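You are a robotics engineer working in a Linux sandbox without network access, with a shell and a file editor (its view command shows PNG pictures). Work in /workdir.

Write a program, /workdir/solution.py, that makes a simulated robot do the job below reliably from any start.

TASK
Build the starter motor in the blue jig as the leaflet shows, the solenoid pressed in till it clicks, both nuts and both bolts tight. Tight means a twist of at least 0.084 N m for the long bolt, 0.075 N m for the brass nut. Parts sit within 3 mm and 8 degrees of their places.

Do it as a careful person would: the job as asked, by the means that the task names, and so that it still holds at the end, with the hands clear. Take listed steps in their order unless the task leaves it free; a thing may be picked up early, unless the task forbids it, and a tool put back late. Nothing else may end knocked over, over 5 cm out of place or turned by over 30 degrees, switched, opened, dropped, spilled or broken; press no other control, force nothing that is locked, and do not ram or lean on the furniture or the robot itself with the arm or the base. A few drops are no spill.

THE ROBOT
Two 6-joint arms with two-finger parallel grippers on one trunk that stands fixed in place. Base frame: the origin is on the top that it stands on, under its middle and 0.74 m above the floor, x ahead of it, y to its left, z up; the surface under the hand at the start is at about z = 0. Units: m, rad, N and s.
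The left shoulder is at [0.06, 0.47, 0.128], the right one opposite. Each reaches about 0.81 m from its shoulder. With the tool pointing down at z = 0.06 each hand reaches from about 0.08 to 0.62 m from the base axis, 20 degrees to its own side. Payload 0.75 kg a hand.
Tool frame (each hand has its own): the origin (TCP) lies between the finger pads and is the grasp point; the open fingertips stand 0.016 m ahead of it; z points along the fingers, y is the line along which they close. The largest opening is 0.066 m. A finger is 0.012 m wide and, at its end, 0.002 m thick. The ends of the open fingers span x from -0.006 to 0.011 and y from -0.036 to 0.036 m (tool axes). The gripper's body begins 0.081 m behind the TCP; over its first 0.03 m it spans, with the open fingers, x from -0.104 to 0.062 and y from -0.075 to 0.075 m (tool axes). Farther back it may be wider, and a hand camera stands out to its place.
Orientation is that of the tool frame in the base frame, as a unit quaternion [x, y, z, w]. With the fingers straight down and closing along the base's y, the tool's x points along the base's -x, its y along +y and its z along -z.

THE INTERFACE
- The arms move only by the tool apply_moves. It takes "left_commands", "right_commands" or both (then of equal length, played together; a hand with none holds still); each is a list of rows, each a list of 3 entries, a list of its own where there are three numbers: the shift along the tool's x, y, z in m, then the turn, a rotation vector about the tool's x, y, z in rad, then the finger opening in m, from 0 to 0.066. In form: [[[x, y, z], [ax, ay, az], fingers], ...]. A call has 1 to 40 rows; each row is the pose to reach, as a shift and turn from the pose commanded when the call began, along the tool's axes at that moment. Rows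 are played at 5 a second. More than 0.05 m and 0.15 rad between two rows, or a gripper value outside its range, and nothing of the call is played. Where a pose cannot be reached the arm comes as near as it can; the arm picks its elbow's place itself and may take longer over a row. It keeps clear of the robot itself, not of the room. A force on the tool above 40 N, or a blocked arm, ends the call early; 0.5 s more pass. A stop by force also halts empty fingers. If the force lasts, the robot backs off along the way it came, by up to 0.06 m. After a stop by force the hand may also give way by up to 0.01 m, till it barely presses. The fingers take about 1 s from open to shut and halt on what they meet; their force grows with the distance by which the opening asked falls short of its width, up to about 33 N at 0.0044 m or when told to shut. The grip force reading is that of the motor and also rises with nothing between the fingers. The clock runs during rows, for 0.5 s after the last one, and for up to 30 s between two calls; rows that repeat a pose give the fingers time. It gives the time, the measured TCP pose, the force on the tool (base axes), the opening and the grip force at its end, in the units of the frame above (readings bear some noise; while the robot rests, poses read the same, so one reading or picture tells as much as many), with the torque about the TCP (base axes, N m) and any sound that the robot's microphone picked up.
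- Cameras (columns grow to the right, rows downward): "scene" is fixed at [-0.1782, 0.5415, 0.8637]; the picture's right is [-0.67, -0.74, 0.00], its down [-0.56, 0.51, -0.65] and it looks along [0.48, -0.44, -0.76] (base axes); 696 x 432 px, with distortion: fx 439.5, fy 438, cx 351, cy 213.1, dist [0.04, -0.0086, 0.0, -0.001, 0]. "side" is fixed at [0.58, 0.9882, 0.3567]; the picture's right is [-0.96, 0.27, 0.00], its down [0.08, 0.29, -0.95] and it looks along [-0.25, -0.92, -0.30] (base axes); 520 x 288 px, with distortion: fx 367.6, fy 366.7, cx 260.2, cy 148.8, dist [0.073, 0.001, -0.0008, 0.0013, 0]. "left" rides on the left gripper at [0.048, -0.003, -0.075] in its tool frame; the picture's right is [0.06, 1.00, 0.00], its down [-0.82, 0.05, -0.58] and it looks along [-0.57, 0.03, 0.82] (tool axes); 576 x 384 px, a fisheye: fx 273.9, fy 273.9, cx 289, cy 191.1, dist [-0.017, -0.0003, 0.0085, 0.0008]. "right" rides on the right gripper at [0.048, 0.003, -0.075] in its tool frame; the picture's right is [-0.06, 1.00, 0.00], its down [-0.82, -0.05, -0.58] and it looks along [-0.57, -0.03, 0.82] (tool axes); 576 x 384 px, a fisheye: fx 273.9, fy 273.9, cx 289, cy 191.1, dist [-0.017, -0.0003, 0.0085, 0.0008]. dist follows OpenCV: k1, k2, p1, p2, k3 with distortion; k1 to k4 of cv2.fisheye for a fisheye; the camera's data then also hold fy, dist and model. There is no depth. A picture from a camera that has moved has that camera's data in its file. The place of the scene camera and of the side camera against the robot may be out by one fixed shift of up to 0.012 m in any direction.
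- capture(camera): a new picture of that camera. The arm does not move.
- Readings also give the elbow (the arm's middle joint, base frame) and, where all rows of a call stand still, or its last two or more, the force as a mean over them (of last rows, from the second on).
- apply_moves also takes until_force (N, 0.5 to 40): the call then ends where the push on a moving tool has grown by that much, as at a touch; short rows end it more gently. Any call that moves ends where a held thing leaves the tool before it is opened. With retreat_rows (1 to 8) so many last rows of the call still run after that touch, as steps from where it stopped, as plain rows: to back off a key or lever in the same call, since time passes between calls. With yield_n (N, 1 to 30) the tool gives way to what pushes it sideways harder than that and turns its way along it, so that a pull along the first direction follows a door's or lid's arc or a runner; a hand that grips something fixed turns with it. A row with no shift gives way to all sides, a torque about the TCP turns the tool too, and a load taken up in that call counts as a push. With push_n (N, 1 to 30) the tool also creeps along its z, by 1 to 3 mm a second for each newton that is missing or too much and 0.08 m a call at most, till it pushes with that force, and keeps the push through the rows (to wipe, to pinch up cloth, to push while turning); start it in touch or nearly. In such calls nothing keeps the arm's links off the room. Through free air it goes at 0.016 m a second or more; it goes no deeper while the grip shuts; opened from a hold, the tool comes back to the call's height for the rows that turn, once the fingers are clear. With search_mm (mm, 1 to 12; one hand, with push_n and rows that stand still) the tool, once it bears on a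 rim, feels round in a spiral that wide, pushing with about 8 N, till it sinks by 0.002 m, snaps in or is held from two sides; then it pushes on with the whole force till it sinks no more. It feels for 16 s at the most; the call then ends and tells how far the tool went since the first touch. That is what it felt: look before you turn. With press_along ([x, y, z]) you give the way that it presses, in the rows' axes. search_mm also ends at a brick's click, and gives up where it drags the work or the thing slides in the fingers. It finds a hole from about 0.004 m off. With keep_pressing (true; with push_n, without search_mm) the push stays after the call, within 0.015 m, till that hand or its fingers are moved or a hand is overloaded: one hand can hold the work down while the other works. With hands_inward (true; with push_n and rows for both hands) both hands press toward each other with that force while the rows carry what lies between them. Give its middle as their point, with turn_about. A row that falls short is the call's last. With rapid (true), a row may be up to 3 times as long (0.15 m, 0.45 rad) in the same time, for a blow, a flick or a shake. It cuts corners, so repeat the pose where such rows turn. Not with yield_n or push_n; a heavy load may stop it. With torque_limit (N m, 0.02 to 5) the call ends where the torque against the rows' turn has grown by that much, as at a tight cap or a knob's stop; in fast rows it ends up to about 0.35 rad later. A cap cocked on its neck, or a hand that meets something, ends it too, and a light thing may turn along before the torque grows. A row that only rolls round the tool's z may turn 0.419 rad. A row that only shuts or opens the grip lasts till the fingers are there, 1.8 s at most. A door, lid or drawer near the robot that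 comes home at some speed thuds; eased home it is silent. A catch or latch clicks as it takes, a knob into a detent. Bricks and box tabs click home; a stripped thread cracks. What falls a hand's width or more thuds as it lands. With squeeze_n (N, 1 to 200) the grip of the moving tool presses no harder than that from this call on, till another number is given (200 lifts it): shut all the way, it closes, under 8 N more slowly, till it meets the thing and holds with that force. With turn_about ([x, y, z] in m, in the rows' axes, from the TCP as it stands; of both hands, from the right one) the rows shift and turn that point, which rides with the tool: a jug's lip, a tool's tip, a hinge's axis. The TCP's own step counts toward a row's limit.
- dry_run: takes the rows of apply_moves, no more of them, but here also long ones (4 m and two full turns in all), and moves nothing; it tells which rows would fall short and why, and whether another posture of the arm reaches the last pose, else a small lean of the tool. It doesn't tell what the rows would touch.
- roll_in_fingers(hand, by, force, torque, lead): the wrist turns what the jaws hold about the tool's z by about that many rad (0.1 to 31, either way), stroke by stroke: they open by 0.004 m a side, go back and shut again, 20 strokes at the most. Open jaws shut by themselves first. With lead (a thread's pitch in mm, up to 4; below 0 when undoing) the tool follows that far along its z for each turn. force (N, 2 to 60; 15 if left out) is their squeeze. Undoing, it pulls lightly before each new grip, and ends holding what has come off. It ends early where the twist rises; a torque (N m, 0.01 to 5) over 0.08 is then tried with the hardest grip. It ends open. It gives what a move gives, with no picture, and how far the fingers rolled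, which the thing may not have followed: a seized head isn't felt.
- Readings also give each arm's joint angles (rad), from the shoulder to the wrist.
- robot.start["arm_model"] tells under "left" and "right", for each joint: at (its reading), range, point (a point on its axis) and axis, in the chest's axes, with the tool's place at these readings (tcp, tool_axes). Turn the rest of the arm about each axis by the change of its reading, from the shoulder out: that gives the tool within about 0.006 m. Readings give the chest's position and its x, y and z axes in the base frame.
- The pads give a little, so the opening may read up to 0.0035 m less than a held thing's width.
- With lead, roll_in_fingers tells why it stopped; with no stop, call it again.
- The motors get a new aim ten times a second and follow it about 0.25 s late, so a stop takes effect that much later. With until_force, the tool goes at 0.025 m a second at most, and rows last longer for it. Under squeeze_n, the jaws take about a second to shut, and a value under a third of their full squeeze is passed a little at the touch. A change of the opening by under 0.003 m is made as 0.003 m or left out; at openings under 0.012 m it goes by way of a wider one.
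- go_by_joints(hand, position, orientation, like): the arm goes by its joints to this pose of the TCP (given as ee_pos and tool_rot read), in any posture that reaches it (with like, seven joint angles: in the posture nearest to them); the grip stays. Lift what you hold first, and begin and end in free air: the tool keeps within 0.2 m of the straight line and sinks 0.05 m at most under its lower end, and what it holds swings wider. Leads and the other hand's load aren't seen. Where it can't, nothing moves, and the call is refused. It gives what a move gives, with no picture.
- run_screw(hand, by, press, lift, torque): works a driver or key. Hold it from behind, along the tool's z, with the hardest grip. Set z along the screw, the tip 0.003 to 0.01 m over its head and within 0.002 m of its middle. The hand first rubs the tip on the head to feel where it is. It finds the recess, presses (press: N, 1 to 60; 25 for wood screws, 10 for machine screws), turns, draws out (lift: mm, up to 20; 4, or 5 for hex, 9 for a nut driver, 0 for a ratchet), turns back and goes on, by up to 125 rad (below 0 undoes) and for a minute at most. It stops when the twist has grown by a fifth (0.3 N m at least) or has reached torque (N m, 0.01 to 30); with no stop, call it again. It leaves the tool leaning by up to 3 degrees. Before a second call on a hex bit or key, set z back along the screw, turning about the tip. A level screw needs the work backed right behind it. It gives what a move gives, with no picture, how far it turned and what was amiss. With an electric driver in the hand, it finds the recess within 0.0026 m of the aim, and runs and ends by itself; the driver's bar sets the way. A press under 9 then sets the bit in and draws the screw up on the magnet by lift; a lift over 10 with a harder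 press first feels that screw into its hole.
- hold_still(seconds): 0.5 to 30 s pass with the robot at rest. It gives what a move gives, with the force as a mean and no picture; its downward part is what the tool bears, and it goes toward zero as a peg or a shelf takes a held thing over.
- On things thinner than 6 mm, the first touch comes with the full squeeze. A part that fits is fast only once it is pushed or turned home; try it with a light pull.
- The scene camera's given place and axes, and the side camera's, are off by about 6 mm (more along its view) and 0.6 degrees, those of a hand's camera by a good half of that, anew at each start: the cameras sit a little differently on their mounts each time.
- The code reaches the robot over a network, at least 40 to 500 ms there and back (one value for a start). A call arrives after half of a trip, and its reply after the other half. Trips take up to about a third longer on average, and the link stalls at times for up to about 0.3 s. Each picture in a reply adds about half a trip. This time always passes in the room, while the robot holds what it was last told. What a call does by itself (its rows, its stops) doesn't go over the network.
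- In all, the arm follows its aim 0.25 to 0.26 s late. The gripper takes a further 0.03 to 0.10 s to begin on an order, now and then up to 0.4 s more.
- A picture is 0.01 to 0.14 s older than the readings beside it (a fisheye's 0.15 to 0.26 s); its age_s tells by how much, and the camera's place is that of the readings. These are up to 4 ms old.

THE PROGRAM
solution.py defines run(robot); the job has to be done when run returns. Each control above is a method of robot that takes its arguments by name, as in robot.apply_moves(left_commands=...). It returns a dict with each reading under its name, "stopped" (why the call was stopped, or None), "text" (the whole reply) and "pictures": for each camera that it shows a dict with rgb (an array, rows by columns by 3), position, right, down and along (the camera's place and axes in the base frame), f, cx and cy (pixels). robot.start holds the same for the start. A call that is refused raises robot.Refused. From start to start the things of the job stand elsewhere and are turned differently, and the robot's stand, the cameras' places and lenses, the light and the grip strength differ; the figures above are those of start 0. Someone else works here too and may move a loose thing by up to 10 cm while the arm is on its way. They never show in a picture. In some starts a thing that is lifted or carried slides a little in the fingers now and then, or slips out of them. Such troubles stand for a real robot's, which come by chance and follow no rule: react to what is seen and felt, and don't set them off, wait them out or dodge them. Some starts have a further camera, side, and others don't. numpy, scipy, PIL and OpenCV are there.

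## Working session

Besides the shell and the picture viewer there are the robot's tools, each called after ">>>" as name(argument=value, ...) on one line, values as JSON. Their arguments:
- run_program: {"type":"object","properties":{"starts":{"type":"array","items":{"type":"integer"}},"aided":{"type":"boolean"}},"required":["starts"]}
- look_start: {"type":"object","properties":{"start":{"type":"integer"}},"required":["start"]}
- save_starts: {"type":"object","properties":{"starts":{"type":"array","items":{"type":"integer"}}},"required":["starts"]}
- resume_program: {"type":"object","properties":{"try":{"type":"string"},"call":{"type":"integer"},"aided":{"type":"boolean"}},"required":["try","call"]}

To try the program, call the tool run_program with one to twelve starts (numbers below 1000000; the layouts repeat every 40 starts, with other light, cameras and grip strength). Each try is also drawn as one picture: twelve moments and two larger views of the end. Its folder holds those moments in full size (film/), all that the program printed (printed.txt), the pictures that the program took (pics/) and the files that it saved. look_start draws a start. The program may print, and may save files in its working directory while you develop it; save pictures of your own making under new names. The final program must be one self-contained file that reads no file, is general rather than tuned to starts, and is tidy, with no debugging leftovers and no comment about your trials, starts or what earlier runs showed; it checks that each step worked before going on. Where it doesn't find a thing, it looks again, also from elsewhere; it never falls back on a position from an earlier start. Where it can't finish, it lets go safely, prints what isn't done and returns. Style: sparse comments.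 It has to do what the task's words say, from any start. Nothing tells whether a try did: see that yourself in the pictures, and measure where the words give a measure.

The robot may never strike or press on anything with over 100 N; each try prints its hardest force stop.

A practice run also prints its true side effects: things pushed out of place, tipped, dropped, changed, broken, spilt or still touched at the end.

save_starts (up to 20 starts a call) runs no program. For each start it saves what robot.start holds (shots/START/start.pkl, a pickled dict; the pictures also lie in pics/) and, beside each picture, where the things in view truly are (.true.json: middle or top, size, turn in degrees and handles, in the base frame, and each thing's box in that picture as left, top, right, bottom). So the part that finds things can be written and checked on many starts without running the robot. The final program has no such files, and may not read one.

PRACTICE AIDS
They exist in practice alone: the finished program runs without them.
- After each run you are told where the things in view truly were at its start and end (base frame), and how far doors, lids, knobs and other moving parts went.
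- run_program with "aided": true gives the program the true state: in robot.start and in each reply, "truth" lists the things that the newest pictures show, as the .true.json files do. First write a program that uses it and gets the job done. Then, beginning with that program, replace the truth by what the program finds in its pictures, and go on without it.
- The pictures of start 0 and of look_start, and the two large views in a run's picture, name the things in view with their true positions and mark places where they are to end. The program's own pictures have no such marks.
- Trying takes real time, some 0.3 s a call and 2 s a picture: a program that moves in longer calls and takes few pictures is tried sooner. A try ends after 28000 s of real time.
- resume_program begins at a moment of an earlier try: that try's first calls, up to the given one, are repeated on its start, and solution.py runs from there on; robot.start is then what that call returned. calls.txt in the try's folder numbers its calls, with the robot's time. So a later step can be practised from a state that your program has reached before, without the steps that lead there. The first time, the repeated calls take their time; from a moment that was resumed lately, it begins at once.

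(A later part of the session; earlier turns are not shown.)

```bash
cd /workdir; cat src/g_look.py src/h_plan.py
```

```text
# ---------------------------------------------------------------- looking with the hands' cameras

def fingers_at(chain, gap):
    return [(shape_of(name), [*chain, shift(y=side * gap / 2)]) for name, side in (('fingerp', 1), ('fingerm', -1))]


class View:
    """A picture from a hand's camera, with the true pose of that hand still to be fitted."""

    def __init__(self, arm, doubt=1.0):
        self.arm, self.picture = arm, arm.picture()
        self.q, self.gap = arm.q, arm.gap
        if arm.sighted is not None:
            doubt *= min(1.0, 0.35 + 2 * np.abs(arm.q - arm.sighted).max())
        self.tool = Guess(arm.tool, 0.003 * min(doubt, 2.5), 0.012 * doubt, (0, 0, -0.03))
        self.camera = [self.tool, arm.mount]
        for shape, chain in fingers_at([inv(arm.mount)], self.gap):
            for solid in shape.solids:
                rim = apply(Sight.product(chain), np.concatenate([edge[0] for edge in solid.edges(4)]) * MM)
                rim = rim[unit(rim)[:, 2] > 0.15]
                if len(rim) > 2:
                    hull = cv2.convexHull(self.picture.pixels(rim).astype(np.int32))
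                    cv2.fillConvexPoly(self.picture.blocked, hull, 1)
                    cv2.polylines(self.picture.blocked, [hull], True, 1, 7)


def screens_before(eye, solid, solids):
    """The solids, each a shape with a chain, that may hide a part of this one."""
    def cone(shape, chain):
        ray = apply(Sight.product(chain), shape.middle) - eye
        return unit(ray), np.arcsin(min(1, shape.radius / norm(ray))), norm(ray)

    way, width, far = cone(*solid)
    found = []
    for other in solids:
        ray, spread, away = cone(*other)
        if other is not solid and way @ ray > np.cos(width + spread) and away - other[0].radius < far + solid[0].radius:
            found.append((away, other))
    return [other for _, other in sorted(found, key=lambda entry: entry[0])]


def sights_of(room, views, things, chains=None):
    """Sights of these things in these views; chains gives the poses of those being fitted."""
    chains, sights = chains or {}, []
    tools = {arm: arm.tool for arm in room.arms} | {view.arm: view.tool for view in views}
    chains = {arm.held: [tools[arm], arm.grip] for arm in room.arms if arm.held} | chains
    solids = {t: (t.shape, chains.get(t, [t.T])) for t in [*room.things, *things]
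              if t in chains or not (t.covered or t.lost or t.name == 'leaflet')}
    for view in views:
        eye, other = Sight.product(view.camera), room.other(view.arm)
        hand = [*fingers_at([tools[other]], other.gap), (shape_of('palm'), [tools[other]])]
        for thing in things:
            shape, chain = solids[thing]
            middle = apply(inv(eye) @ Sight.product(chain), shape.middle)
            if norm(middle) < 0.42 and unit(middle)[2] > 0.4 - shape.radius / norm(middle):
                screens = screens_before(eye[:3, 3], solids[thing], [*solids.values(), *hand])
                trust = 0.15 if thing is view.arm.held and thing.name == 'bolt' else min(1, 0.2 / norm(middle)) ** 2
                sights.append(Sight(view.picture, view.camera, shape, chain, screens, trust))
                sights[-1].thing, sights[-1].view = thing, view
    return sights


def agreement(sights, thing=None, view=None):
    """The share of the expected edges that the pictures show."""
    chosen = [s for s in sights if thing in (None, s.thing) and view in (None, s.view) and len(s.k) >= 8]
    return sum(s.match() * len(s.k) for s in chosen) / max(1, sum(len(s.k) for s in chosen))


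def support(sights):
    """The edges that are there, less a share of all that are expected."""
    return sum(s.trust * (s.match() - 0.3) * len(s.k) / (s.k[-1] + 1) for s in sights if len(s.k) >= 8)


def viewpoints(arm, target, distances, rises, above=0.25):
    """Postures whose camera shows the target above the picture's middle, with the ways they look."""
    grid = np.meshgrid(np.arange(24) * np.pi / 12, np.array(rises) * DEG, distances, [0, np.pi])
    azimuth, rise, distance, roll = (a.ravel() for a in grid)
    frames = spin(2, azimuth) @ spin(1, np.pi / 2 + rise)
    frames[:, :3, 3] = target - distance[:, None] * frames[:, :3, 2]
    q = arm.solve(frames @ spin(2, roll - np.pi / 2) @ rx(-above) @ inv(arm.mount))
    keep = slack(q) > 0.08
    return q[keep], frames[keep]


def calibrate_mount(arm, room):
    """Fits the camera's place on the hand to the fingers that it sees."""
    mount, sights = Guess(arm.mount, 0.002, 0.005), []
    for opening in (OPEN, 0.02):
        arm.set_fingers(opening)
        picture = arm.picture()
        picture.blocked[300:] = 1
        sights += [Sight(picture, [mount], *finger) for finger in fingers_at([], arm.gap)]
    hunt(sights, mount)
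    fit(sights, [mount], (2.5, 1.5, 1, 0.7))
    arm.mount = mount.T
    arm.set_fingers(OPEN)


def blue_spot(picture, camera):
    """The middle of the largest patch of the jig's blue on the bench, and its area."""
    x, y = np.meshgrid(np.arange(0.1, 0.52, 0.004), np.arange(-0.35, 0.35, 0.004))
    points = np.stack([x, y, np.full(x.shape, 0.03)], -1)
    pixels = picture.pixels(apply(inv(camera), points))
    r, g, b = np.moveaxis(cv2.remap(picture.rgb, pixels.astype('f4'), None, cv2.INTER_LINEAR) + 4.0, -1, 0)
    blue = ndimage.binary_opening(picture.shows(pixels) & (b > 1.45 * r) & (b > 1.25 * g), iterations=2)
    patches, count = ndimage.label(ndimage.binary_closing(blue, iterations=4))
    if not count:
        return None, 0
    patch = patches == np.bincount(patches[patches > 0]).argmax()
    return points[patch].mean(0), patch.sum() * 0.004 ** 2


def find_jig(room):
    """Finds the jig in the scene camera or, failing that, from the hands."""
    for arm in (None, *room.arms, None):
        if arm:
            q, _ = viewpoints(arm, np.array([0.3, 0, 0]), [0.38], [60, 75])
            room.travel(arm, q[np.abs(q - arm.q).max(1).argmin()])
        picture = arm.picture() if arm else Picture(room.robot.capture(camera='scene')['pictures']['scene'])
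        place, area = blue_spot(picture, picture.given)
        if area > 0.008:
            jig = Guess(shift(*place[:2]) @ rz(-np.pi / 2), (0.015, 0.015, 0.005), (0.005, 0.005, 0.08))
            sights = [Sight(picture, [picture.given], shape_of('jig'), [jig])]
            hunt(sights, jig)
            fit(sights, [jig])
            if sights[0].match() > 0.25:
                return Thing('jig', shift(*jig.T[:2, 3]) @ rz(heading(jig.T[:3, 0])))
        if arm:
            room.park(arm)
    raise Trouble("the jig wasn't found")


def calibrate_arm(room, arm, jig, views):
    """Learns the arm's errors from four more views of the jig, in postures as unlike as can be."""
    q, _ = viewpoints(arm, jig.middle, [0.24, 0.3], [45, 60, 75, 88])
    q = q[(room.clearance(arm, q, OPEN, 0.04) > 0.03) & (slack(q) > 0.15)]
    tried, before = [], len(views)
    while len(views) < before + 4:
        if len(tried) == 10 or not len(q):
            raise Trouble(f"the {arm.name} camera doesn't make out the jig")
        novelty = np.linalg.norm((q[:, None] - tried) * [1, 2, 2, 1, 1, 0.4], axis=-1).min(1) if tried else -np.abs(q - arm.q).max(1)
        tried.append(q[novelty.argmax()])
        room.travel(arm, tried[-1])
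        view = View(arm, 2.5 if len(views) > before else 4)
        sights = sights_of(room, [view], [jig])
        hunt(sights, view.tool, 8000)
        fit(sights, [view.tool], (6, 4, 2.5, 1.5, 1, 0.7))
        if agreement(sights) > 0.35:
            views.append(view)
            room.learn(views)


# ---------------------------------------------------------------- choosing grasps

BACK, HOVER = 0.055, 0.018
AZIMUTHS = np.arange(0, 360, 15)
TILTS = (0, 10, 20, 30, 40, 50, 60, 75, 90)
PICKING = ((0, 0.02, 0), (0, 0.012, 0.2), (0, 0.007, 0.6), (0.002, 0.012, 1.0), (0.002, 0.007, 1.4), (0.005, 0.012, 1.8))


class Pinch:
    """A band of a part (mm) for the fingers to close on, along its y turned by one of these angles."""

    def __init__(self, low, high, width, at=(0, 0), angles=AZIMUTHS, tilt=90, cost=0.0):
        self.low, self.high, self.width, self.at = low * MM, high * MM, width * MM, np.array(at) * MM
        self.angles, self.tilt, self.cost = angles, tilt, cost

    def tool(self, tilt, flip):
        along = np.clip((self.high - self.low) / 2, 0.003, 0.008)
        height = self.low + along * np.cos(tilt) + PAD_HALF * abs(np.sin(tilt))
        return shift(*self.at, height) @ rz(flip) @ ry(tilt) @ DOWN @ shift(-PAD, 0, along - TIP)


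class Part:
    def __init__(self, weight, pinches, keyed=False, stands=True):
        self.weight, self.keyed, self.stands = weight, keyed, stands
        kinds = [(pinch, tilt, flip) for pinch in pinches for flip in ((0, np.pi) if pinch.at.any() else (0,))
                 for tilt in sorted({*TILTS, *np.negative(TILTS)}) if abs(tilt) <= pinch.tilt]
        self.pinches = [kind[0] for kind in kinds]
        self.picking = [way for way in PICKING if way[0] < pinches[0].high - pinches[0].low - 0.0035]
        self.tools = spin(2, AZIMUTHS * DEG)[:, None] @ [pinch.tool(tilt * DEG, flip) for pinch, tilt, flip in kinds]
        self.widths = np.tile([pinch.width for pinch in self.pinches], (len(AZIMUTHS), 1))
        self.merit = np.array([np.where(np.isin(AZIMUTHS, pinch.angles), -pinch.cost - abs(tilt) / 50, -np.inf)
                               for pinch, tilt, _ in kinds]).T


SIXTHS, ASKEW = range(0, 360, 60), range(15, 360, 30)
PARTS = {
    'nose': Part(3, [Pinch(55, 66.6, 18.3, (0, 39.6), [270], 30), Pinch(55, 66.6, 6.1, (0, 33.5), [45, 60, 75, 90, 105, 120, 135], 30, 0.3)], keyed=True),
    'pinion': Part(2, [Pinch(63, 76, 25.8), Pinch(42, 56, 39.2, cost=0.5)]),
    'ring': Part(0.5, [Pinch(14, 25, 60, tilt=40)]),
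    'carrier': Part(1, [Pinch(66.7, 76, 32.1, (-7.6, 0), [90, 210, 330], 50), Pinch(56, 65, 43.8, cost=0.5)], stands=False),
    'planet': Part(0.2, [Pinch(4, 12, 18, tilt=40)]),
    'bearing': Part(0.3, [Pinch(3, 10.5, 21, tilt=40)]),
    'armature': Part(4, [Pinch(91, 107, 27.8), Pinch(52, 70, 44.4, cost=0.5)], stands=False),
    'barrel': Part(5.7, [Pinch(73, 90, 2.5, (0, 31.3), tilt=40)]),
    'plunger': Part(1.3, [Pinch(29, 44, 21.8)]),
    'solenoid': Part(6, [Pinch(47, 63, 53), Pinch(33, 49, 53, cost=0.1)], keyed=True),
    'brushes': Part(0.5, [Pinch(3, 11.6, 55.6, angles=[45, 135, 225, 315], tilt=50)], keyed=True),
    'cover': Part(0.7, [Pinch(27, 37.5, 20.2, tilt=50)], keyed=True),
    'nut': Part(0.1, [Pinch(3, 9, 12.8, angles=SIXTHS, tilt=40), Pinch(3, 9, 12.8, angles=ASKEW, tilt=40, cost=0.5)]),
    'bolt': Part(0.2, [Pinch(127.5, 134, 10.4, angles=SIXTHS, tilt=50), Pinch(127.5, 134, 10.4, angles=ASKEW, tilt=50, cost=0.5)],
                 stands=False),
}


LIFT = 0.03
REGRASP = 1.5
ANCHORS = [(0.19, 0), *[(x, side * y) for x, y in ((0.2, 0.16), (0.36, 0.2), (0.32, 0.34), (0.46, 0.1), (0.48, 0.33))
                        for side in (1, -1)]]


class Seat:
    """Where a part goes, in mm on another one: the heights at which to line it up, and how far it may slide home alone."""

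    def __init__(self, name, on, place, gates, drop=0, slop=2.5, through=None, hides=()):
        self.name, self.place, self.gates = name, np.array(place) * MM, np.array(gates) * MM
        self.slop, self.hides, self.names = slop * MM, hides, (on, through or on)
        self.ways = [(height * MM, 0.006, height / 12) for height in range(0, drop + 1, 3)]
        self.on = self.socket = self.thing = None
        self.yaw = 0.0

    def find_in(self, room):
        self.on, self.socket = (room.named(name)[0] for name in self.names)

    def at(self, height):
        """The part's pose at this height over the seat; high up it is in line with what it has to pass through."""
        T = upright(self.on.T) @ pose(self.place + height * EZ) @ rz(self.yaw)
        if height > self.gates[0] - 0.03:
            T[:2, 3] = apply(upright(self.socket.T), self.place)[:2]
        return T


def reachable(arm, tools, rise):
    """How easily the arm reaches these tool poses and those behind and above them: 0 at best, -inf if not at all."""
    q = arm.solve(np.array([tools, tools @ shift(z=-BACK), shift(z=rise) @ tools]))
    reach = slack(q).min(0)
    return np.where((reach > 0.03) & (np.abs(q - q[0]).max((0, -1)) < 0.9), np.minimum(reach / 0.25 - 1, 0), -np.inf)


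def rate(room, arm, tools, widths, rise, ways, skip=(), wanted=True):
    """Rates tool poses, each with the best of the (height, spare opening, cost) ways that leave the hand room."""
    score = np.where(wanted, reachable(arm, tools, rise), -np.inf)
    roomy, chosen = np.full(score.shape, -np.inf), np.zeros((*score.shape, 2))
    for height, spare, cost in ways:
        for width in np.unique(widths):
            k = np.isfinite(score) & (widths == width) & (roomy < -cost)
            if k.any():
                free = np.full(k.sum(), 0.004)
                for back in (0, 0.015, 0.035, BACK):
                    live = free > 0
                    if live.any():
                        q = arm.solve(shift(z=height) @ tools[k][live] @ shift(z=-back))
                        free[live] = np.minimum(free[live], room.clearance(
                            arm, q, min(width + spare, OPEN), 0.004, skip, np.zeros((0, 4)), load=False))
                merit = np.where(free > 0.0003, free / 0.004 - 1 - cost, -np.inf)
                chosen[k] = np.where((merit > roomy[k])[:, None], (height, spare), chosen[k])
                roomy[k] = np.maximum(roomy[k], merit)
    return score + roomy, chosen


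def swing(thing, T, tools):
    """The cost of the part's weight turning it about the fingers' closing line."""
    lever = apply(T, thing.shape.centre) - (tools @ (PAD, 0, 0.01, 1))[..., :3]
    return (PARTS[thing.name].weight * (np.cross(lever, EZ) * tools[..., :3, 1]).sum(-1) / 0.06) ** 2


def roll_of(q):
    return q[..., 5] - q[..., 0]


def free_spots(room, thing, radius):
    """Places on the bench with room for the part, from one side to the other."""
    grid = np.stack(np.meshgrid(np.arange(0.14, 0.6, 0.01), np.arange(-0.45, 0.46, 0.01)), -1).reshape(-1, 2)
    taken = np.concatenate([apply(t.T, t.shape.skin[:400])[:, :2] for t in room.things if t is not thing])
    free = np.minimum(cKDTree(taken).query(grid)[0],
                      (np.linalg.norm(grid[:, None] - room.posts[:, :2], axis=-1) - room.posts[:, 3]).min(1)) - radius
    merit = np.where(free > 0.015, np.minimum(free, 0.07), -1) - 0.35 * np.linalg.norm(grid - np.array(ANCHORS)[:, None], axis=-1)
    return thinned(grid[merit.argmax(1)], 0.05)


class Plan:
    """The ways to bring a part to its seat: at once, or by setting it down to take it anew."""

    def __init__(self, room, thing, seat):
        self.room, self.thing, self.seat, self.part = room, thing, seat, PARTS[thing.name]
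        for arm in room.arms:
            arm.forget()
        seat.yaw, self.lift = 0.0, room.lift(thing)
        self.seats = np.array([rate(room, arm, seat.at(0) @ self.part.tools, self.part.widths, seat.gates[0] + HOVER, seat.ways,
                                    [thing], np.isfinite(self.part.merit) | (not self.part.keyed))[0] for arm in room.arms])
        self.seat_rolls = np.array([roll_of(arm.solve(seat.at(0) @ self.part.tools)) for arm in room.arms])
        self.rests = None

    def grasps(self, T, lift=LIFT, wanted=True):
        """Rates every grasp of both arms for the part at this pose."""
        part, was = self.part, self.thing.T
        self.thing.T, held = T, [arm.held for arm in self.room.arms]
        for arm in self.room.arms:
            arm.held = None
        scores, ways = zip(*(rate(self.room, arm, T @ part.tools, part.widths, lift, part.picking,
                                  wanted=np.isfinite(part.merit) & wanted) for arm in self.room.arms))
        for arm, thing in zip(self.room.arms, held):
            arm.held = thing
        self.thing.T = was
        return np.array(scores) - swing(self.thing, T, T @ part.tools), np.array(ways)

    def straight_in(self, T):
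        """Rates every grasp for the way from this pose to the seat."""
        rolls = np.array([roll_of(arm.solve(T @ self.part.tools)) for arm in self.room.arms])
        if self.part.keyed:
            return self.part.merit + self.seats - 0.04 * (rolls - self.seat_rolls) ** 2
        return self.part.merit + (self.seats[:, None] - 0.04 * (rolls[:, :, None] - self.seat_rolls[:, None]) ** 2).max(2)

    def lay_out(self):
        """Lists poses in which to set the part down, and rates grasps there by reach alone."""
        thing, part, shape = self.thing, self.part, self.thing.shape
        attitudes = [shape.resting(EZ)] * part.stands
        for up in (thing.T[2, :3], unit(thing.T[2, :3] * [1, 1, 0] + 1e-3 * EX)):
            rest = shape.resting(up)
            if 1 < lean_of(rest) < 2.4 and len(attitudes) == part.stands:
                attitudes.append(rest)
        self.rests, tables = [], []
        for rest in attitudes:
            tools = rest @ part.tools
            lowest = np.array([[(hand_points(width + 0.012)[0] @ T[2, :3]).min() + T[2, 3] for T, width in zip(*row)]
                               for row in zip(tools, part.widths)])
            k = np.isfinite(part.merit) & (lowest > -0.003)
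            radius = np.linalg.norm(apply(rest, shape.skin)[:, :2], axis=1).max()
            for spot in free_spots(self.room, thing, radius):
                for yaw in np.arange(12) * np.pi / 6:
                    T, table = shift(*spot) @ rz(yaw), np.full((2, *k.shape), -np.inf, 'f4')
                    table[:, k] = [reachable(arm, T @ tools[k], LIFT) - swing(thing, rest, tools[k]) for arm in self.room.arms]
                    self.rests.append(T @ rest)
                    tables.append(table)
        self.rests, self.tables = np.array(self.rests), np.array(tables)
        self.checked = np.zeros(len(tables), bool)
        self.last_leg = np.array([(table + self.straight_in(T)).max() for T, table in zip(self.rests, tables)])

    def best_rest(self, arrival):
        """The best pose to set the part down in, given the rating of the way to each; with its rating."""
        if self.rests is None:
            self.lay_out()
        for _ in range(12):
            onward = (self.tables + self.last_leg[:, None, None, None]).max(0) + self.part.merit - REGRASP
            score = arrival() + np.maximum(self.last_leg, (self.tables + onward).max((1, 2, 3))) - REGRASP
            n = score.argmax()
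            if self.checked[n] or not np.isfinite(score[n]):
                return n, score[n]
            self.tables[n], self.checked[n] = self.grasps(self.rests[n], LIFT, np.isfinite(self.tables[n]).any(0))[0], True
            self.last_leg[n] = (self.tables[n] + self.straight_in(self.rests[n])).max()
        score = np.where(self.checked, score, -np.inf)
        return score.argmax(), score.max()

    def pick(self, failed):
        """The arm, the grasp, its (height, spare opening), and whether it leads straight to the seat."""
        picks, ways = self.grasps(self.thing.T, self.lift)
        for arm, (azimuth, kind) in failed:
            picks[self.room.arms.index(arm)] -= 0.1
            picks[self.room.arms.index(arm), np.arange(azimuth - 2, azimuth + 3) % len(AZIMUTHS), kind] -= 0.4
        score, direct = picks + self.straight_in(self.thing.T), True
        if score.max() < -REGRASP - 1 and np.isfinite(picks).any():
            n, worth = self.best_rest(lambda: (self.tables + picks + self.part.merit).max((1, 2, 3)))
            if worth > score.max():
                score, direct = picks + self.part.merit + self.tables[n], False
        if not np.isfinite(score.max()):
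            raise Trouble(f'no grasp was found for the {self.thing.name}')
        side, *k = np.unravel_index(score.argmax(), score.shape)
        log('plan', self.room.arms[side].name, k, direct, score.max(), self.part.merit[tuple(k)], ways[side][tuple(k)] / MM)
        return self.room.arms[side], tuple(k), ways[side][tuple(k)], direct

    def reach_with(self, arm, goals, rise, ways):
        """Rates these poses of the held part for the grip that the arm has on it."""
        tools = goals @ inv(arm.grip)
        score, chosen = rate(self.room, arm, tools, np.full(len(goals), arm.width), rise, ways)
        return score - 0.04 * (roll_of(arm.solve(tools)) - roll_of(arm.q)) ** 2, chosen

    def way_in(self, arm):
        """Turns the seat to suit the present grip; gives the (height, spare opening) to let go at, if it can be reached."""
        seat = self.seat
        seat.yaw = 0.0
        yaws = np.zeros(1) if self.part.keyed else np.arange(48) * np.pi / 24
        score, ways = self.reach_with(arm, seat.at(0) @ spin(2, yaws), seat.gates[0] + HOVER, seat.ways)
        log('insert', score.max(), ways[score.argmax()] / MM)
        seat.yaw = yaws[score.argmax()]
        return tuple(ways[score.argmax()]) if np.isfinite(score.max()) else None

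    def goal_on_bench(self, arm):
        if self.rests is None:
            self.lay_out()
        arrival, ways = self.reach_with(arm, self.rests, LIFT, [(0, 0.012, 0), (0, 0.006, 0.3), (0.004, 0.006, 1.5)])
        n, worth = self.best_rest(lambda: arrival)
        n = n if np.isfinite(worth) else arrival.argmax()
        log('rest', worth, tw(self.rests[n]), self.last_leg[n], self.checked.sum())
        if not np.isfinite(arrival[n]):
            raise Trouble(f'no place was found to set the {self.thing.name} down')
        return self.rests[n], ways[n]
```

```bash
cd /workdir; cat src/i_skills.py src/j_screws.py
```

```text
# ---------------------------------------------------------------- handling parts

class Fitter:
    def __init__(self, room):
        self.room = room

    def study(self, views, subjects=None, socket=None):
        """Fits the hands, the motor's play on the jig, the subjects' guesses and the part that is to be entered."""
        room, subjects, jig = self.room, subjects or {}, self.room.named('jig')[0]
        built = [t for t in room.things if t.seated and t not in subjects]
        motor = Guess(np.eye(4), (0.0005, 0.0005, 0.0001), (0.001, 0.001, 0.005), jig.middle)
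        own = {t: Guess(t.T, (0.0004, 0.0004, 0.0002), (0.004, 0.004, 0.05)) for t in built if t is socket and t.name != 'nose'}
        chains = {t: [motor, own.get(t, t.T)] for t in built if not t.covered} | subjects
        sights = sights_of(room, views, [jig, *chains], chains)
        for view in views:
            hunt([s for s in sights if s.view is view and s.thing not in subjects], view.tool)
        guesses = [*own.values(), *(chain[-1] for chain in subjects.values())]
        for guess in [*own.values(), *(link for chain in subjects.values() for link in chain * len(chain))]:
            hunt(sights, guess)
        fit(sights, [motor, *guesses, *(view.tool for view in views)], (2.5, 2, 1.5, 1, 0.7))
        for t in built:
            t.T = motor.T @ (own[t].T if t in own else t.T)
        log('  study', *[f'{v.arm.name[0]}{tw(v.tool.prior @ inv(v.tool.prior) @ twist(v.tool.moved()))[:3]} {agreement([s for s in sights if s.thing not in subjects], None, v):.2f}' for v in views], 'motor', (apply(motor.T, jig.middle) - jig.middle)[:2] / MM, *[tw(twist(g.moved()))[[0, 1, 5]] for g in own.values()])
        for view in views:
            if view.q is view.arm.q:
                view.arm.correct(view.tool.T)
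        return sights

    def watch(self, arm, target, postures, way, anew=False):
        """Brings the other hand's camera to where it sees the target, looking along this way or against it."""
        room, watcher = self.room, self.room.other(arm)
        q, frames = viewpoints(watcher, target, [0.15, 0.18, 0.21, 0.26], [15, 30, 45, 60], 0.15)
        balls = np.concatenate([room.balls(arm, posture) for posture in postures])
        score = (3 if anew else 1.5) * np.abs(frames[:, :3, 2] @ unit(way * [1, 1, 0])) - np.abs(frames[:, 2, 2] + 0.5)
        score += np.minimum(slack(q) / 0.2, 1) - 8 * np.linalg.norm(frames[:, :3, 3] - target, axis=1)
        score += 0.4 * (not anew) * (np.abs(q - watcher.q).max(1) < 0.25) - 0.1 * np.abs(q - watcher.q).max(1)
        for thing in room.things:
            if thing.seated and not thing.covered:
                eyes, spot = apply(inv(thing.T), frames[:, :3, 3]), apply(inv(thing.T), target)
                score -= 1.5 * thing.shape.hides(spot + 0.008 * unit(eyes - spot), eyes)
        if watcher.opening < OPEN:
            watcher.set_fingers(OPEN)
        if not room.visit(watcher, q[np.argsort(-score)], balls):
            room.make_way(arm, postures)

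    def locate(self, arm, thing, doubt):
        """Fits a loose thing in the hand's camera; tells how far it is from where it was thought to be."""
        view, twirl = View(arm), 0.3 if thing.name in THREADS else 0.04 + 15 * doubt
        guess = Guess(thing.T, (doubt, doubt, 0.001), (0.02, 0.02, twirl), thing.shape.middle)
        sights = sights_of(self.room, [view], [thing], {thing: [guess]})
        hunt(sights, guess)
        fit(sights, [guess, view.tool], (3, 2, 1.5, 1, 0.7))
        log('locate', thing.name, (apply(guess.T, thing.shape.middle) - thing.middle) / MM, tw(guess.T @ inv(thing.T))[3:], 'tool', tw(inv(arm.tool) @ view.tool.T), agreement(sights))
        if agreement(sights) < 0.33:
            thing.lost = True
            raise Trouble(f"the {thing.name} isn't where it was")
        thing.T = guess.T
        arm.correct(view.tool.T)
        return guess.moved()

    def take(self, arm, thing, grasp, width, height, spare):
        room, grasp = self.room, inv(thing.T) @ shift(z=height) @ thing.T @ grasp
        arm.forget()
        before = arm.solve(thing.T @ grasp @ shift(z=-BACK))
        room.make_way(arm, [before, arm.solve(thing.T @ grasp)])
        arm.set_fingers(width + spare)
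        room.travel(arm, before)
        moved = self.locate(arm, thing, 0.005)
        if norm(moved[3:]) > 0.2:
            raise Trouble(f'the {thing.name} is turned otherwise than it seemed')
        arm.go(thing.T @ grasp @ shift(z=-0.028), 0.08, 0.0015)
        self.locate(arm, thing, 0.0015)
        for height in (0, 0.0015, 0.003):
            arm.go(shift(z=height) @ thing.T @ grasp, 0.04, 0.001)
            log('at grasp', tw(inv(thing.T @ grasp) @ arm.tool), arm.force)
            for opening in (width + 0.003, width - 0.001):
                if 0.012 < opening < arm.opening - 0.003:
                    arm.set_fingers(opening)
            arm.set_fingers(0)
            log('gap', arm.gap / MM, width / MM, arm.squeeze, tw(inv(thing.T @ grasp) @ arm.tool))
            if arm.gap < width + 0.004:
                break
            arm.set_fingers(width + spare)
        if abs(arm.gap - width) > 0.004 or arm.gap < 0.0008:
            arm.set_fingers(width + spare)
            arm.go(arm.tool @ shift(z=-BACK), 0.08)
            raise Trouble(f'the fingers missed the {thing.name}')
        if thing.name in THREADS:
            grasp = rz(-wrap(heading(grasp[:3, 1]) - np.pi / 2, SIXTH)) @ grasp
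        above = shift(z=room.lift(thing)) @ arm.tool
        arm.hold(thing, inv(grasp), width, PARTS[thing.name].weight)
        arm.go(above, 0.06)
        self.look_held(arm)

    def fit_grip(self, view, doubt, grip):
        """Fits the held part in the hand's own camera; gives its support there and the grip."""
        thing, swing = view.arm.held, 0.015 + 0.012 * view.arm.load
        guess = Guess(grip, (0.0015 * doubt, 0.0006, 0.0015 * doubt), (0.01, min(swing * doubt, 0.25), 0.03 * doubt), apply(inv(grip), (PAD, 0, 0.01)))
        sights = sights_of(self.room, [view], [thing], {thing: [view.tool, guess]})
        for _ in range(1 + (doubt > 1)):
            hunt(sights, guess)
        fit(sights, [guess], (2.5, 2, 1.5, 1, 0.7))
        return agreement(sights), guess.T

    def follow_slide(self, view):
        """Takes up a new grip where the part has plainly slid in the fingers; gives the best fit near the grip."""
        arm = view.arm
        (near, grip), (far, slid) = (self.fit_grip(view, doubt, arm.grip) for doubt in (1, 4))
        log('held', arm.held.name, tw(inv(arm.grip) @ grip), near, far, tw(inv(arm.grip) @ slid) if far > near + 0.03 else '')
        if far > near + 0.08:
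            arm.grip = grip = slid
        return grip

    def look_held(self, arm):
        arm.grip = self.follow_slide(View(arm))

    def look_over(self, arm, seat, around=False):
        """Fits the held part against the work, from two sides or, if asked or if those don't do, from three."""
        watcher, thing = self.room.other(arm), arm.held
        views = [View(arm), View(watcher)]
        self.follow_slide(views[0])
        while True:
            if around:
                self.watch(arm, arm.foot, [arm.q], np.cross((watcher.tool @ watcher.mount)[:3, 2], EZ), True)
                views.append(View(watcher))
            grip = Guess(arm.grip, 0.001, 0.03, apply(inv(arm.grip), (PAD, 0, 0.01)))
            sights = self.study(views, {thing: [views[0].tool, grip]}, seat.socket)
            log('over', thing.name, tw(inv(arm.grip) @ grip.T), *[agreement(sights, thing, v) for v in views], dev_true(self.room, thing, arm.tool @ grip.T))
            arm.grip = grip.T
            if around or np.linalg.eigvalsh(views[0].tool.spread[:3, :3])[-1] < 0.0015 ** 2:
                return
            around = True

    def lower(self, arm, path, height):
        """Lowers the held part along a path in light steps, pressing at its end; tells how far above the height it stays."""
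        floor, stride = path(height)[2, 3], 0.009
        while True:
            left = arm.foot[2] - floor
            goal = max(0, left - left / np.ceil(max(left, 0.001) / stride))
            arm.go(path(height + goal) @ inv(arm.grip), 0.04, free=False)
            log('  lower', goal / MM, (arm.part - path(height + goal))[:3, 3] / MM, arm.force, arm.gap / MM)
            caught, stride = arm.foot[2] - floor > goal + 0.0035, 0.012
            if caught or goal < 1e-4:
                break
        if height == 0 and not (caught and arm.held.name == 'bolt') and goal < 1e-4:
            arm.go(path(-0.005) @ inv(arm.grip), 0.04, free=False)
            log('  pressed', (arm.part - path(0))[:3, 3] / MM, arm.force, arm.gap / MM)
        return arm.foot[2] - floor

    def line_up(self, arm, seat, height, around=False):
        for _ in range(3):
            self.look_over(arm, seat, around or seat.name == 'bolt')
            miss, around = untwist(inv(seat.at(height)) @ arm.part), False
            log('  gate', miss[:3] / MM, miss[3:] / DEG)
            arm.hover(seat.at(height))
            if norm(miss[:2]) < 0.0025 and norm(miss[3:5]) < 0.03:
                break

    def feed(self, arm, seat, height):
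        """Lowers the part to this height; where it catches, lifts it a little and tries the likeliest other spot."""
        def path(z):
            return pose(aside[:3]) @ seat.at(z) @ turn(aside[3:])

        rng, aside = self.room.rng, np.zeros(6)
        spots = rng.normal(0, 0.0008, (300, 2))
        near = np.exp(-np.linalg.norm(spots[:, None] - spots, axis=-1) ** 2 / 0.0006 ** 2)
        chance, caught = np.ones(len(spots)), np.inf
        for attempt in range(12):
            above = self.lower(arm, path, height)
            if above < (0.0035 if height else seat.slop):
                return
            if above < caught - 0.003:
                chance[:], caught = 1, above
            log('  caught', above / MM, aside[:2] / MM)
            chance *= 1 - 0.7 * np.exp(-np.linalg.norm(spots - aside[:2], axis=1) ** 2 / 0.0007 ** 2)
            clear = height + above + 0.004
            arm.go(path(clear + 0.001) @ inv(arm.grip), 0.03, free=False)
            if attempt % 3 == 0 or seat.name == 'bolt':
                self.line_up(arm, seat, clear, around=attempt > 0)
            if attempt:
                aside = np.r_[spots[(near @ chance).argmax()], 0, rng.normal(0, 0.005, 3)]
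                arm.hover(path(clear))
        raise Trouble(f"the {arm.held.name} doesn't go in")

    def insert(self, arm, seat, height, spare):
        postures = [arm.solve(seat.at(z) @ inv(arm.grip)) for z in (height, seat.gates[0])]
        across, watched = arm.frames(postures[0])[-1][:3, 1], seat.gates[0]
        self.watch(arm, seat.at(watched - 0.004)[:3, 3], [arm.q, *postures], across)
        self.room.travel(arm, arm.solve(seat.at(watched + HOVER) @ inv(arm.grip)))
        self.line_up(arm, seat, watched + HOVER / 2)
        for gate, below in zip(seat.gates, [*seat.gates[1:], height]):
            arm.hover(seat.at(gate), 0.002)
            if gate < watched - 0.05:
                self.watch(arm, seat.at(gate - 0.004)[:3, 3], postures, across)
            self.line_up(arm, seat, gate)
            self.feed(arm, seat, below)
        log('down', tw(inv(seat.at(0)) @ arm.part))
        self.let_go(arm, spare)

    def withdraw(self, arm):
        """Lifts the held part out of whatever it is in."""
        arm.held.T = arm.part
        if (rise := self.room.lift(arm.held)) > LIFT or arm.foot[2] < 0.3:
            with contextlib.suppress(Trouble):
                arm.go(shift(z=rise) @ arm.tool, 0.05)

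    def set_down(self, arm, plan):
        room, thing = self.room, arm.held
        for _ in range(3):
            goal, (height, spare) = plan.goal_on_bench(arm)
            above = arm.solve(shift(z=LIFT) @ goal @ inv(arm.grip))
            room.make_way(arm, [above, arm.solve(goal @ inv(arm.grip))])
            room.travel(arm, above)
            self.look_held(arm)
            if np.isfinite(reachable(arm, goal @ inv(arm.grip), 0.01)):
                break
        arm.go(shift(z=0.012) @ goal @ inv(arm.grip), 0.05, 0.002)
        self.lower(arm, lambda z: shift(z=z) @ goal, height)
        self.let_go(arm, spare)
        thing.T = shift(*(thing.T - goal)[:2, 3]) @ goal
        self.locate(arm, thing, 0.003)
        thing.examined = True

    def let_go(self, arm, spare):
        arm.load = 0.0
        arm.go(arm.tool, 0.03, free=False)
        arm.release()
        arm.set_fingers(arm.width + spare)
        arm.go(arm.tool @ shift(z=-BACK), 0.08)

    def inspect(self, thing, seat):
        """Fits the part where it was put, or askew above that; tells whether it sits in its seat."""
        views, fits = [View(arm) for arm in self.room.arms], []
        guess = Guess(seat.at(0), (0.0015, 0.0015, 0.004), 0.04, thing.shape.middle)
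        sights = self.study(views, {thing: [guess]})
        seen, thing.T = agreement(sights, thing), guess.T
        for height in (0.006, 0.015, 0.03) * (seen < 0.45):
            higher = Thing(thing.name, seat.at(height))
            thing.lost, sights = True, settle(self.room, views, higher, 0.003, 0.2, 0.15)
            fits.append((credit(sights), higher.T))
        better, T = max(fits, key=lambda entry: entry[0], default=(0, None))
        if better > max(seen + 0.12, 0.4):
            seen, thing.T = better, T
        miss = untwist(inv(seat.at(0)) @ thing.T)
        log('inspect', thing.name, tw(twist(miss)), seen, better)
        askew = norm(miss[3:5]) > 0.09 or PARTS[thing.name].keyed and abs(miss[5]) > 0.1
        aside = min(norm(apply(twist(miss), z * EZ)[:2]) for z in (0, thing.shape.high[2]))
        thing.lost, thing.examined = seen < 0.27, True
        thing.seated = not thing.lost and aside < 0.003 and abs(miss[2]) < 0.003 and not askew
        if thing.seated:
            thing.T = seat.at(0) @ twist(miss * [0.5, 0.5, 0.5, 0, 0, 1])
        return thing.seated

    def look_into(self, thing, seat):
        """Looks from two sides whether a part that got lost over its seat has fallen into it."""
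        target = seat.at(0.01)[:3, 3] + thing.shape.middle[2] * EZ
        for arm in self.room.arms:
            view_of(self.room, arm, target, (0.2, 0.25), (45, 60), unit((0, -arm.side, -1.2)))
        last = thing.T
        if not self.inspect(thing, seat) and thing.lost:
            thing.T = last

    def poise(self, arm, spot, turns, costs):
        """Brings the shut fingertips to just above the spot, in the best of these orientations."""
        ends = apply(turns, [(PAD - PAD_HALF, 0, TIP), (PAD + PAD_HALF, 0, TIP)])
        share = 0.5 + 0.5 * np.tanh((ends[:, 0, 2:] - ends[:, 1, 2:]) / 0.001)
        tools = turns.copy()
        tools[:, :3, 3] = spot - ends[:, 0] - share * (ends[:, 1] - ends[:, 0])
        arm.forget()
        score = rate(self.room, arm, tools, np.zeros(len(tools)), 0.02, [(0.004, 0, 0)])[0] - costs
        if not np.isfinite(score.max()):
            raise Trouble(f"the {arm.name} hand can't get to where it has to press")
        tool = tools[score.argmax()]
        self.room.make_way(arm, arm.solve(np.array([tool, tool @ shift(z=-BACK)])))
        arm.set_fingers(0.03)
        self.room.travel(arm, arm.solve(tool @ shift(z=-BACK)))
        self.study([View(arm)])
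        arm.set_fingers(0)
        arm.go(shift(z=0.003) @ tool, 0.05, 0.0012)
        log('poise', score.max(), tw(inv(tool) @ arm.tool))

    def click_in(self, solenoid, nose):
        """One hand holds the nose down by its flange, so that it can't tip while the other presses."""
        left, right = self.room.arms
        slants = [(a, t, r) for a in range(-30, 31, 15) for t in (35, 45, 55) for r in (90, 270)]
        turns = np.array([pose(axes=nose.T[:3, :3]) @ rz(a * DEG) @ ry(-t * DEG) @ rz(r * DEG) @ DOWN for a, t, r in slants])
        self.poise(left, apply(nose.T, (-0.0425, 0, 0.0192)), turns, 0)
        try:
            left.press(12, 10)
            slants = [(a, t, r) for t in (0, 10, 20, 30) for a in range(0, 360 if t else 1, 30) for r in range(0, 360, 90)]
            turns = np.array([pose(axes=nose.T[:3, :3]) @ turn(t * DEG * np.r_[polar(1, a), 0]) @ rz(r * DEG) @ DOWN for a, t, r in slants])
            self.poise(right, apply(solenoid.T, (-0.003, 0, 0.0758)), turns, np.array(slants)[:, 1] / 50)
            clicked = any(right.press(force) for force in (10, 18, 24, 30))
            right.back_off(shift(z=0.015) @ right.tool @ shift(z=-0.04))
        finally:
            left.back_off(shift(z=0.015) @ left.tool @ shift(z=-0.04))
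        return clicked


# ---------------------------------------------------------------- nuts and bolts

class Thread:
    """A screw's pitch, flats and the height for the fingertips (mm), and the twist (N m) to give it."""

    def __init__(self, pitch, flats, hold, deep, twist):
        self.pitch, self.flats, self.hold, self.deep, self.twist = pitch * MM, flats * MM, hold * MM, deep * MM, twist


THREADS = {'nut': Thread(1.25, 13, 4, 2.8, 0.12), 'bolt': Thread(0.8, 10, 128.5, 127.5, 0.12)}
SIXTH, ENGAGED = np.pi / 3, 0.007


class Screwing:
    """Runs a screw down to its home and tightens it, with strokes of the wrist."""

    def __init__(self, fitter, seat):
        self.fitter, self.room, self.screw, self.seat = fitter, fitter.room, seat.thing, seat
        self.thread = THREADS[seat.name]
        self.height, self.spare = seat.thing.T[2, 3] - self.home[2, 3], self.thread.flats + 0.0065
        self.hold = self.thread.hold
        self.arm, self.slant = self.choose_hand()

    @property
    def home(self):
        return self.seat.at(-ENGAGED)

    def posture(self, arm, slant, back=0.0):
        """Joint angles that put the wrist's axis through the screw's flats."""
        flats = shift(*self.home[:3, 3]) @ shift(z=self.height + self.hold + 0.002)
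        return arm.solve(flats @ slant @ shift(z=0.002 - TIP - back - arm.tip[2, 3]) @ arm.tip)

    def choose_hand(self):
        tilts, ways = (a.ravel() for a in np.meshgrid(np.arange(0, 33, 1.5) * DEG, AZIMUTHS * DEG))
        slants, scores = spin(2, ways) @ spin(1, tilts) @ spin(2, -ways) @ DOWN, []
        for arm in self.room.arms:
            arm.forget()
            q = np.array([self.posture(arm, slants, back) for back in (0, 0.012)]) * [1, 1, 1, 1, 1, 0]
            reach = slack(q).min(0)
            scores.append(np.where(reach > 0.02, 0.5 * np.minimum(reach, 0.15) - tilts, -np.inf))
        side, k = np.unravel_index(np.argmax(scores), (2, len(slants)))
        if not np.isfinite(scores[side][k]):
            raise Trouble(f'neither hand can turn the {self.screw.name}')
        log('driver', side, tilts[k] / DEG, scores[side][k])
        return self.room.arms[side], slants[k]

    def window(self):
        """The longest span of the wrist that starts on two flats and keeps the fingers free and level."""
        arm = self.arm
        q = self.posture(arm, self.slant)
        flat = wrap(q[5] + heading(arm.frames(q)[-1][:3, 1]) - heading(self.screw.T[:3, 1]), SIXTH)
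        steps = np.arange(-42, 42)
        steps = steps[np.abs(flat + steps * SIXTH / 12) < 2.9]
        q = np.c_[np.tile(q[:5], (len(steps), 1)), flat + steps * SIXTH / 12]
        free = np.min([self.room.clearance(arm, q, gap, 0.003, [self.screw]) for gap in (self.thread.flats, self.spare)], 0)
        rocking = 0.3 if self.height > 0.0015 else 0.2
        merit = np.minimum(free / 0.001, (rocking - np.abs(arm.frames(q)[-1][:, 2, 1])) / 0.03)
        spans = [(min(merit[i:j + 1].min(), 1) * 100 + j - i + min(merit[i:j + 1].min(), 2) - abs(q[i, 5] - arm.q[5]) / 10, i, j)
                 for i in np.flatnonzero(steps % 12 == 0) for j in range(i + 5, min(i + 60, len(q) - 1) + 1)]
        _, i, j = max(spans)
        return q[i, 5], q[j, 5]

    def look(self, doubt):
        """Measures how high the screw stands and where the hand is."""
        screw, views = self.screw, [View(self.arm), View(self.room.other(self.arm))]
        start = shift(z=self.height) @ pose(self.home[:3, 3], screw.T[:3, :3])
        guess = Guess(start, (0.0003, 0.0003, doubt), (0.003, 0.003, 0.1))
        sights = self.fitter.study(views, {screw: [guess]}, self.seat.socket)
        log('  look', self.height / MM, tw(inv(self.home) @ guess.T), *[agreement(sights, screw, v) for v in views], dev_screw(screw))
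        screw.T, self.height = guess.T, guess.T[2, 3] - self.home[2, 3]

    def centre(self):
        arm = self.arm
        for _ in range(3):
            q = np.r_[self.posture(arm, self.slant)[:5], arm.q[5]]
            miss = (arm.frames(q)[-1] - arm.tool)[:3, 3]
            log('  centre', miss / MM)
            if norm(miss) < 0.001:
                break
            arm.follow([q], 0.03)

    def tighten(self, last):
        """Turns on with the hardest grip; tells whether the twist stopped that twice running."""
        arm, stops = self.arm, 0
        arm.set_fingers(0, squeeze_n=200)
        while stops < 2 and arm.q[5] < last - 0.1:
            free = arm.roll(min(last, arm.q[5] + 0.35), 0.04, torque_limit=self.thread.twist)
            stops = 0 if free else stops + 1
            log('  tighten', free, arm.q[5] / DEG, arm.gap / MM, arm.torque[2])
        return stops == 2

    def stroke(self):
        """Grips the flats and turns; tells by how much, and whether the screw came tight."""
        arm, screw, thread = self.arm, self.screw, self.thread
        self.hold = thread.deep if self.height < 0.0015 else thread.hold
        first, last = self.window()
        arm.roll(first)
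        self.centre()
        arm.relax(0, squeeze_n=10)
        start, tight = arm.q[5], False
        if abs(arm.gap - thread.flats) < 0.002:
            step = 0.15 if self.height < 0.001 + (last - first) * thread.pitch / 6 else 0.4
            tight = not arm.roll(last, step, torque_limit=0.05) and self.tighten(last)
        turned, held = arm.q[5] - start, abs(arm.gap - thread.flats) < 0.002
        log('stroke', first / DEG, last / DEG, turned / DEG, tight, arm.gap / MM, arm.force, (arm.tool[2, 3] - TIP - self.home[2, 3] - self.height - self.hold) / MM)
        if held:
            self.height -= turned * thread.pitch / (2 * np.pi)
            screw.T = pose(screw.T[:3, 3], rz(heading(arm.tool[:3, 1]) - np.pi / 2)[:3, :3])
        arm.relax(self.spare, squeeze_n=200)
        return turned * held, tight and held

    def run(self, short=None):
        """Tells whether the screw is home and tight, or as far short of that as asked."""
        arm, room, screw = self.arm, self.room, self.screw
        q = np.r_[self.posture(arm, self.slant)[:5], 0]
        self.fitter.watch(arm, apply(screw.T, self.hold * EZ), [arm.q, q], arm.frames(q)[-1][:3, 1])
        arm.set_fingers(self.spare + 0.006)
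        room.travel(arm, np.r_[self.posture(arm, self.slant, 0.012)[:5], self.window()[0]])
        self.look(0.002)
        self.centre()
        arm.set_fingers(self.spare)
        rolled, idle, tight = 0, 0, False
        try:
            while idle < 5 and not tight and not (short and self.height < short):
                if not rolled:
                    before = self.height
                turned, tight = self.stroke()
                rolled += max(turned, 0.01)
                if tight or turned < 0.3 or rolled > 5:
                    self.look(0.0007)
                    idle = 0 if before - self.height > self.thread.pitch * 0.4 else idle + 1
                    rolled = 0
        finally:
            if arm.opening < self.spare:
                arm.relax(self.spare, squeeze_n=200)
            arm.go(arm.tool @ shift(z=-0.025), 0.06)
            screw.T = pose(self.seat.at(self.height - ENGAGED)[:3, 3], screw.T[:3, :3])
        return (tight or short) and abs(self.height) < 0.0025
```

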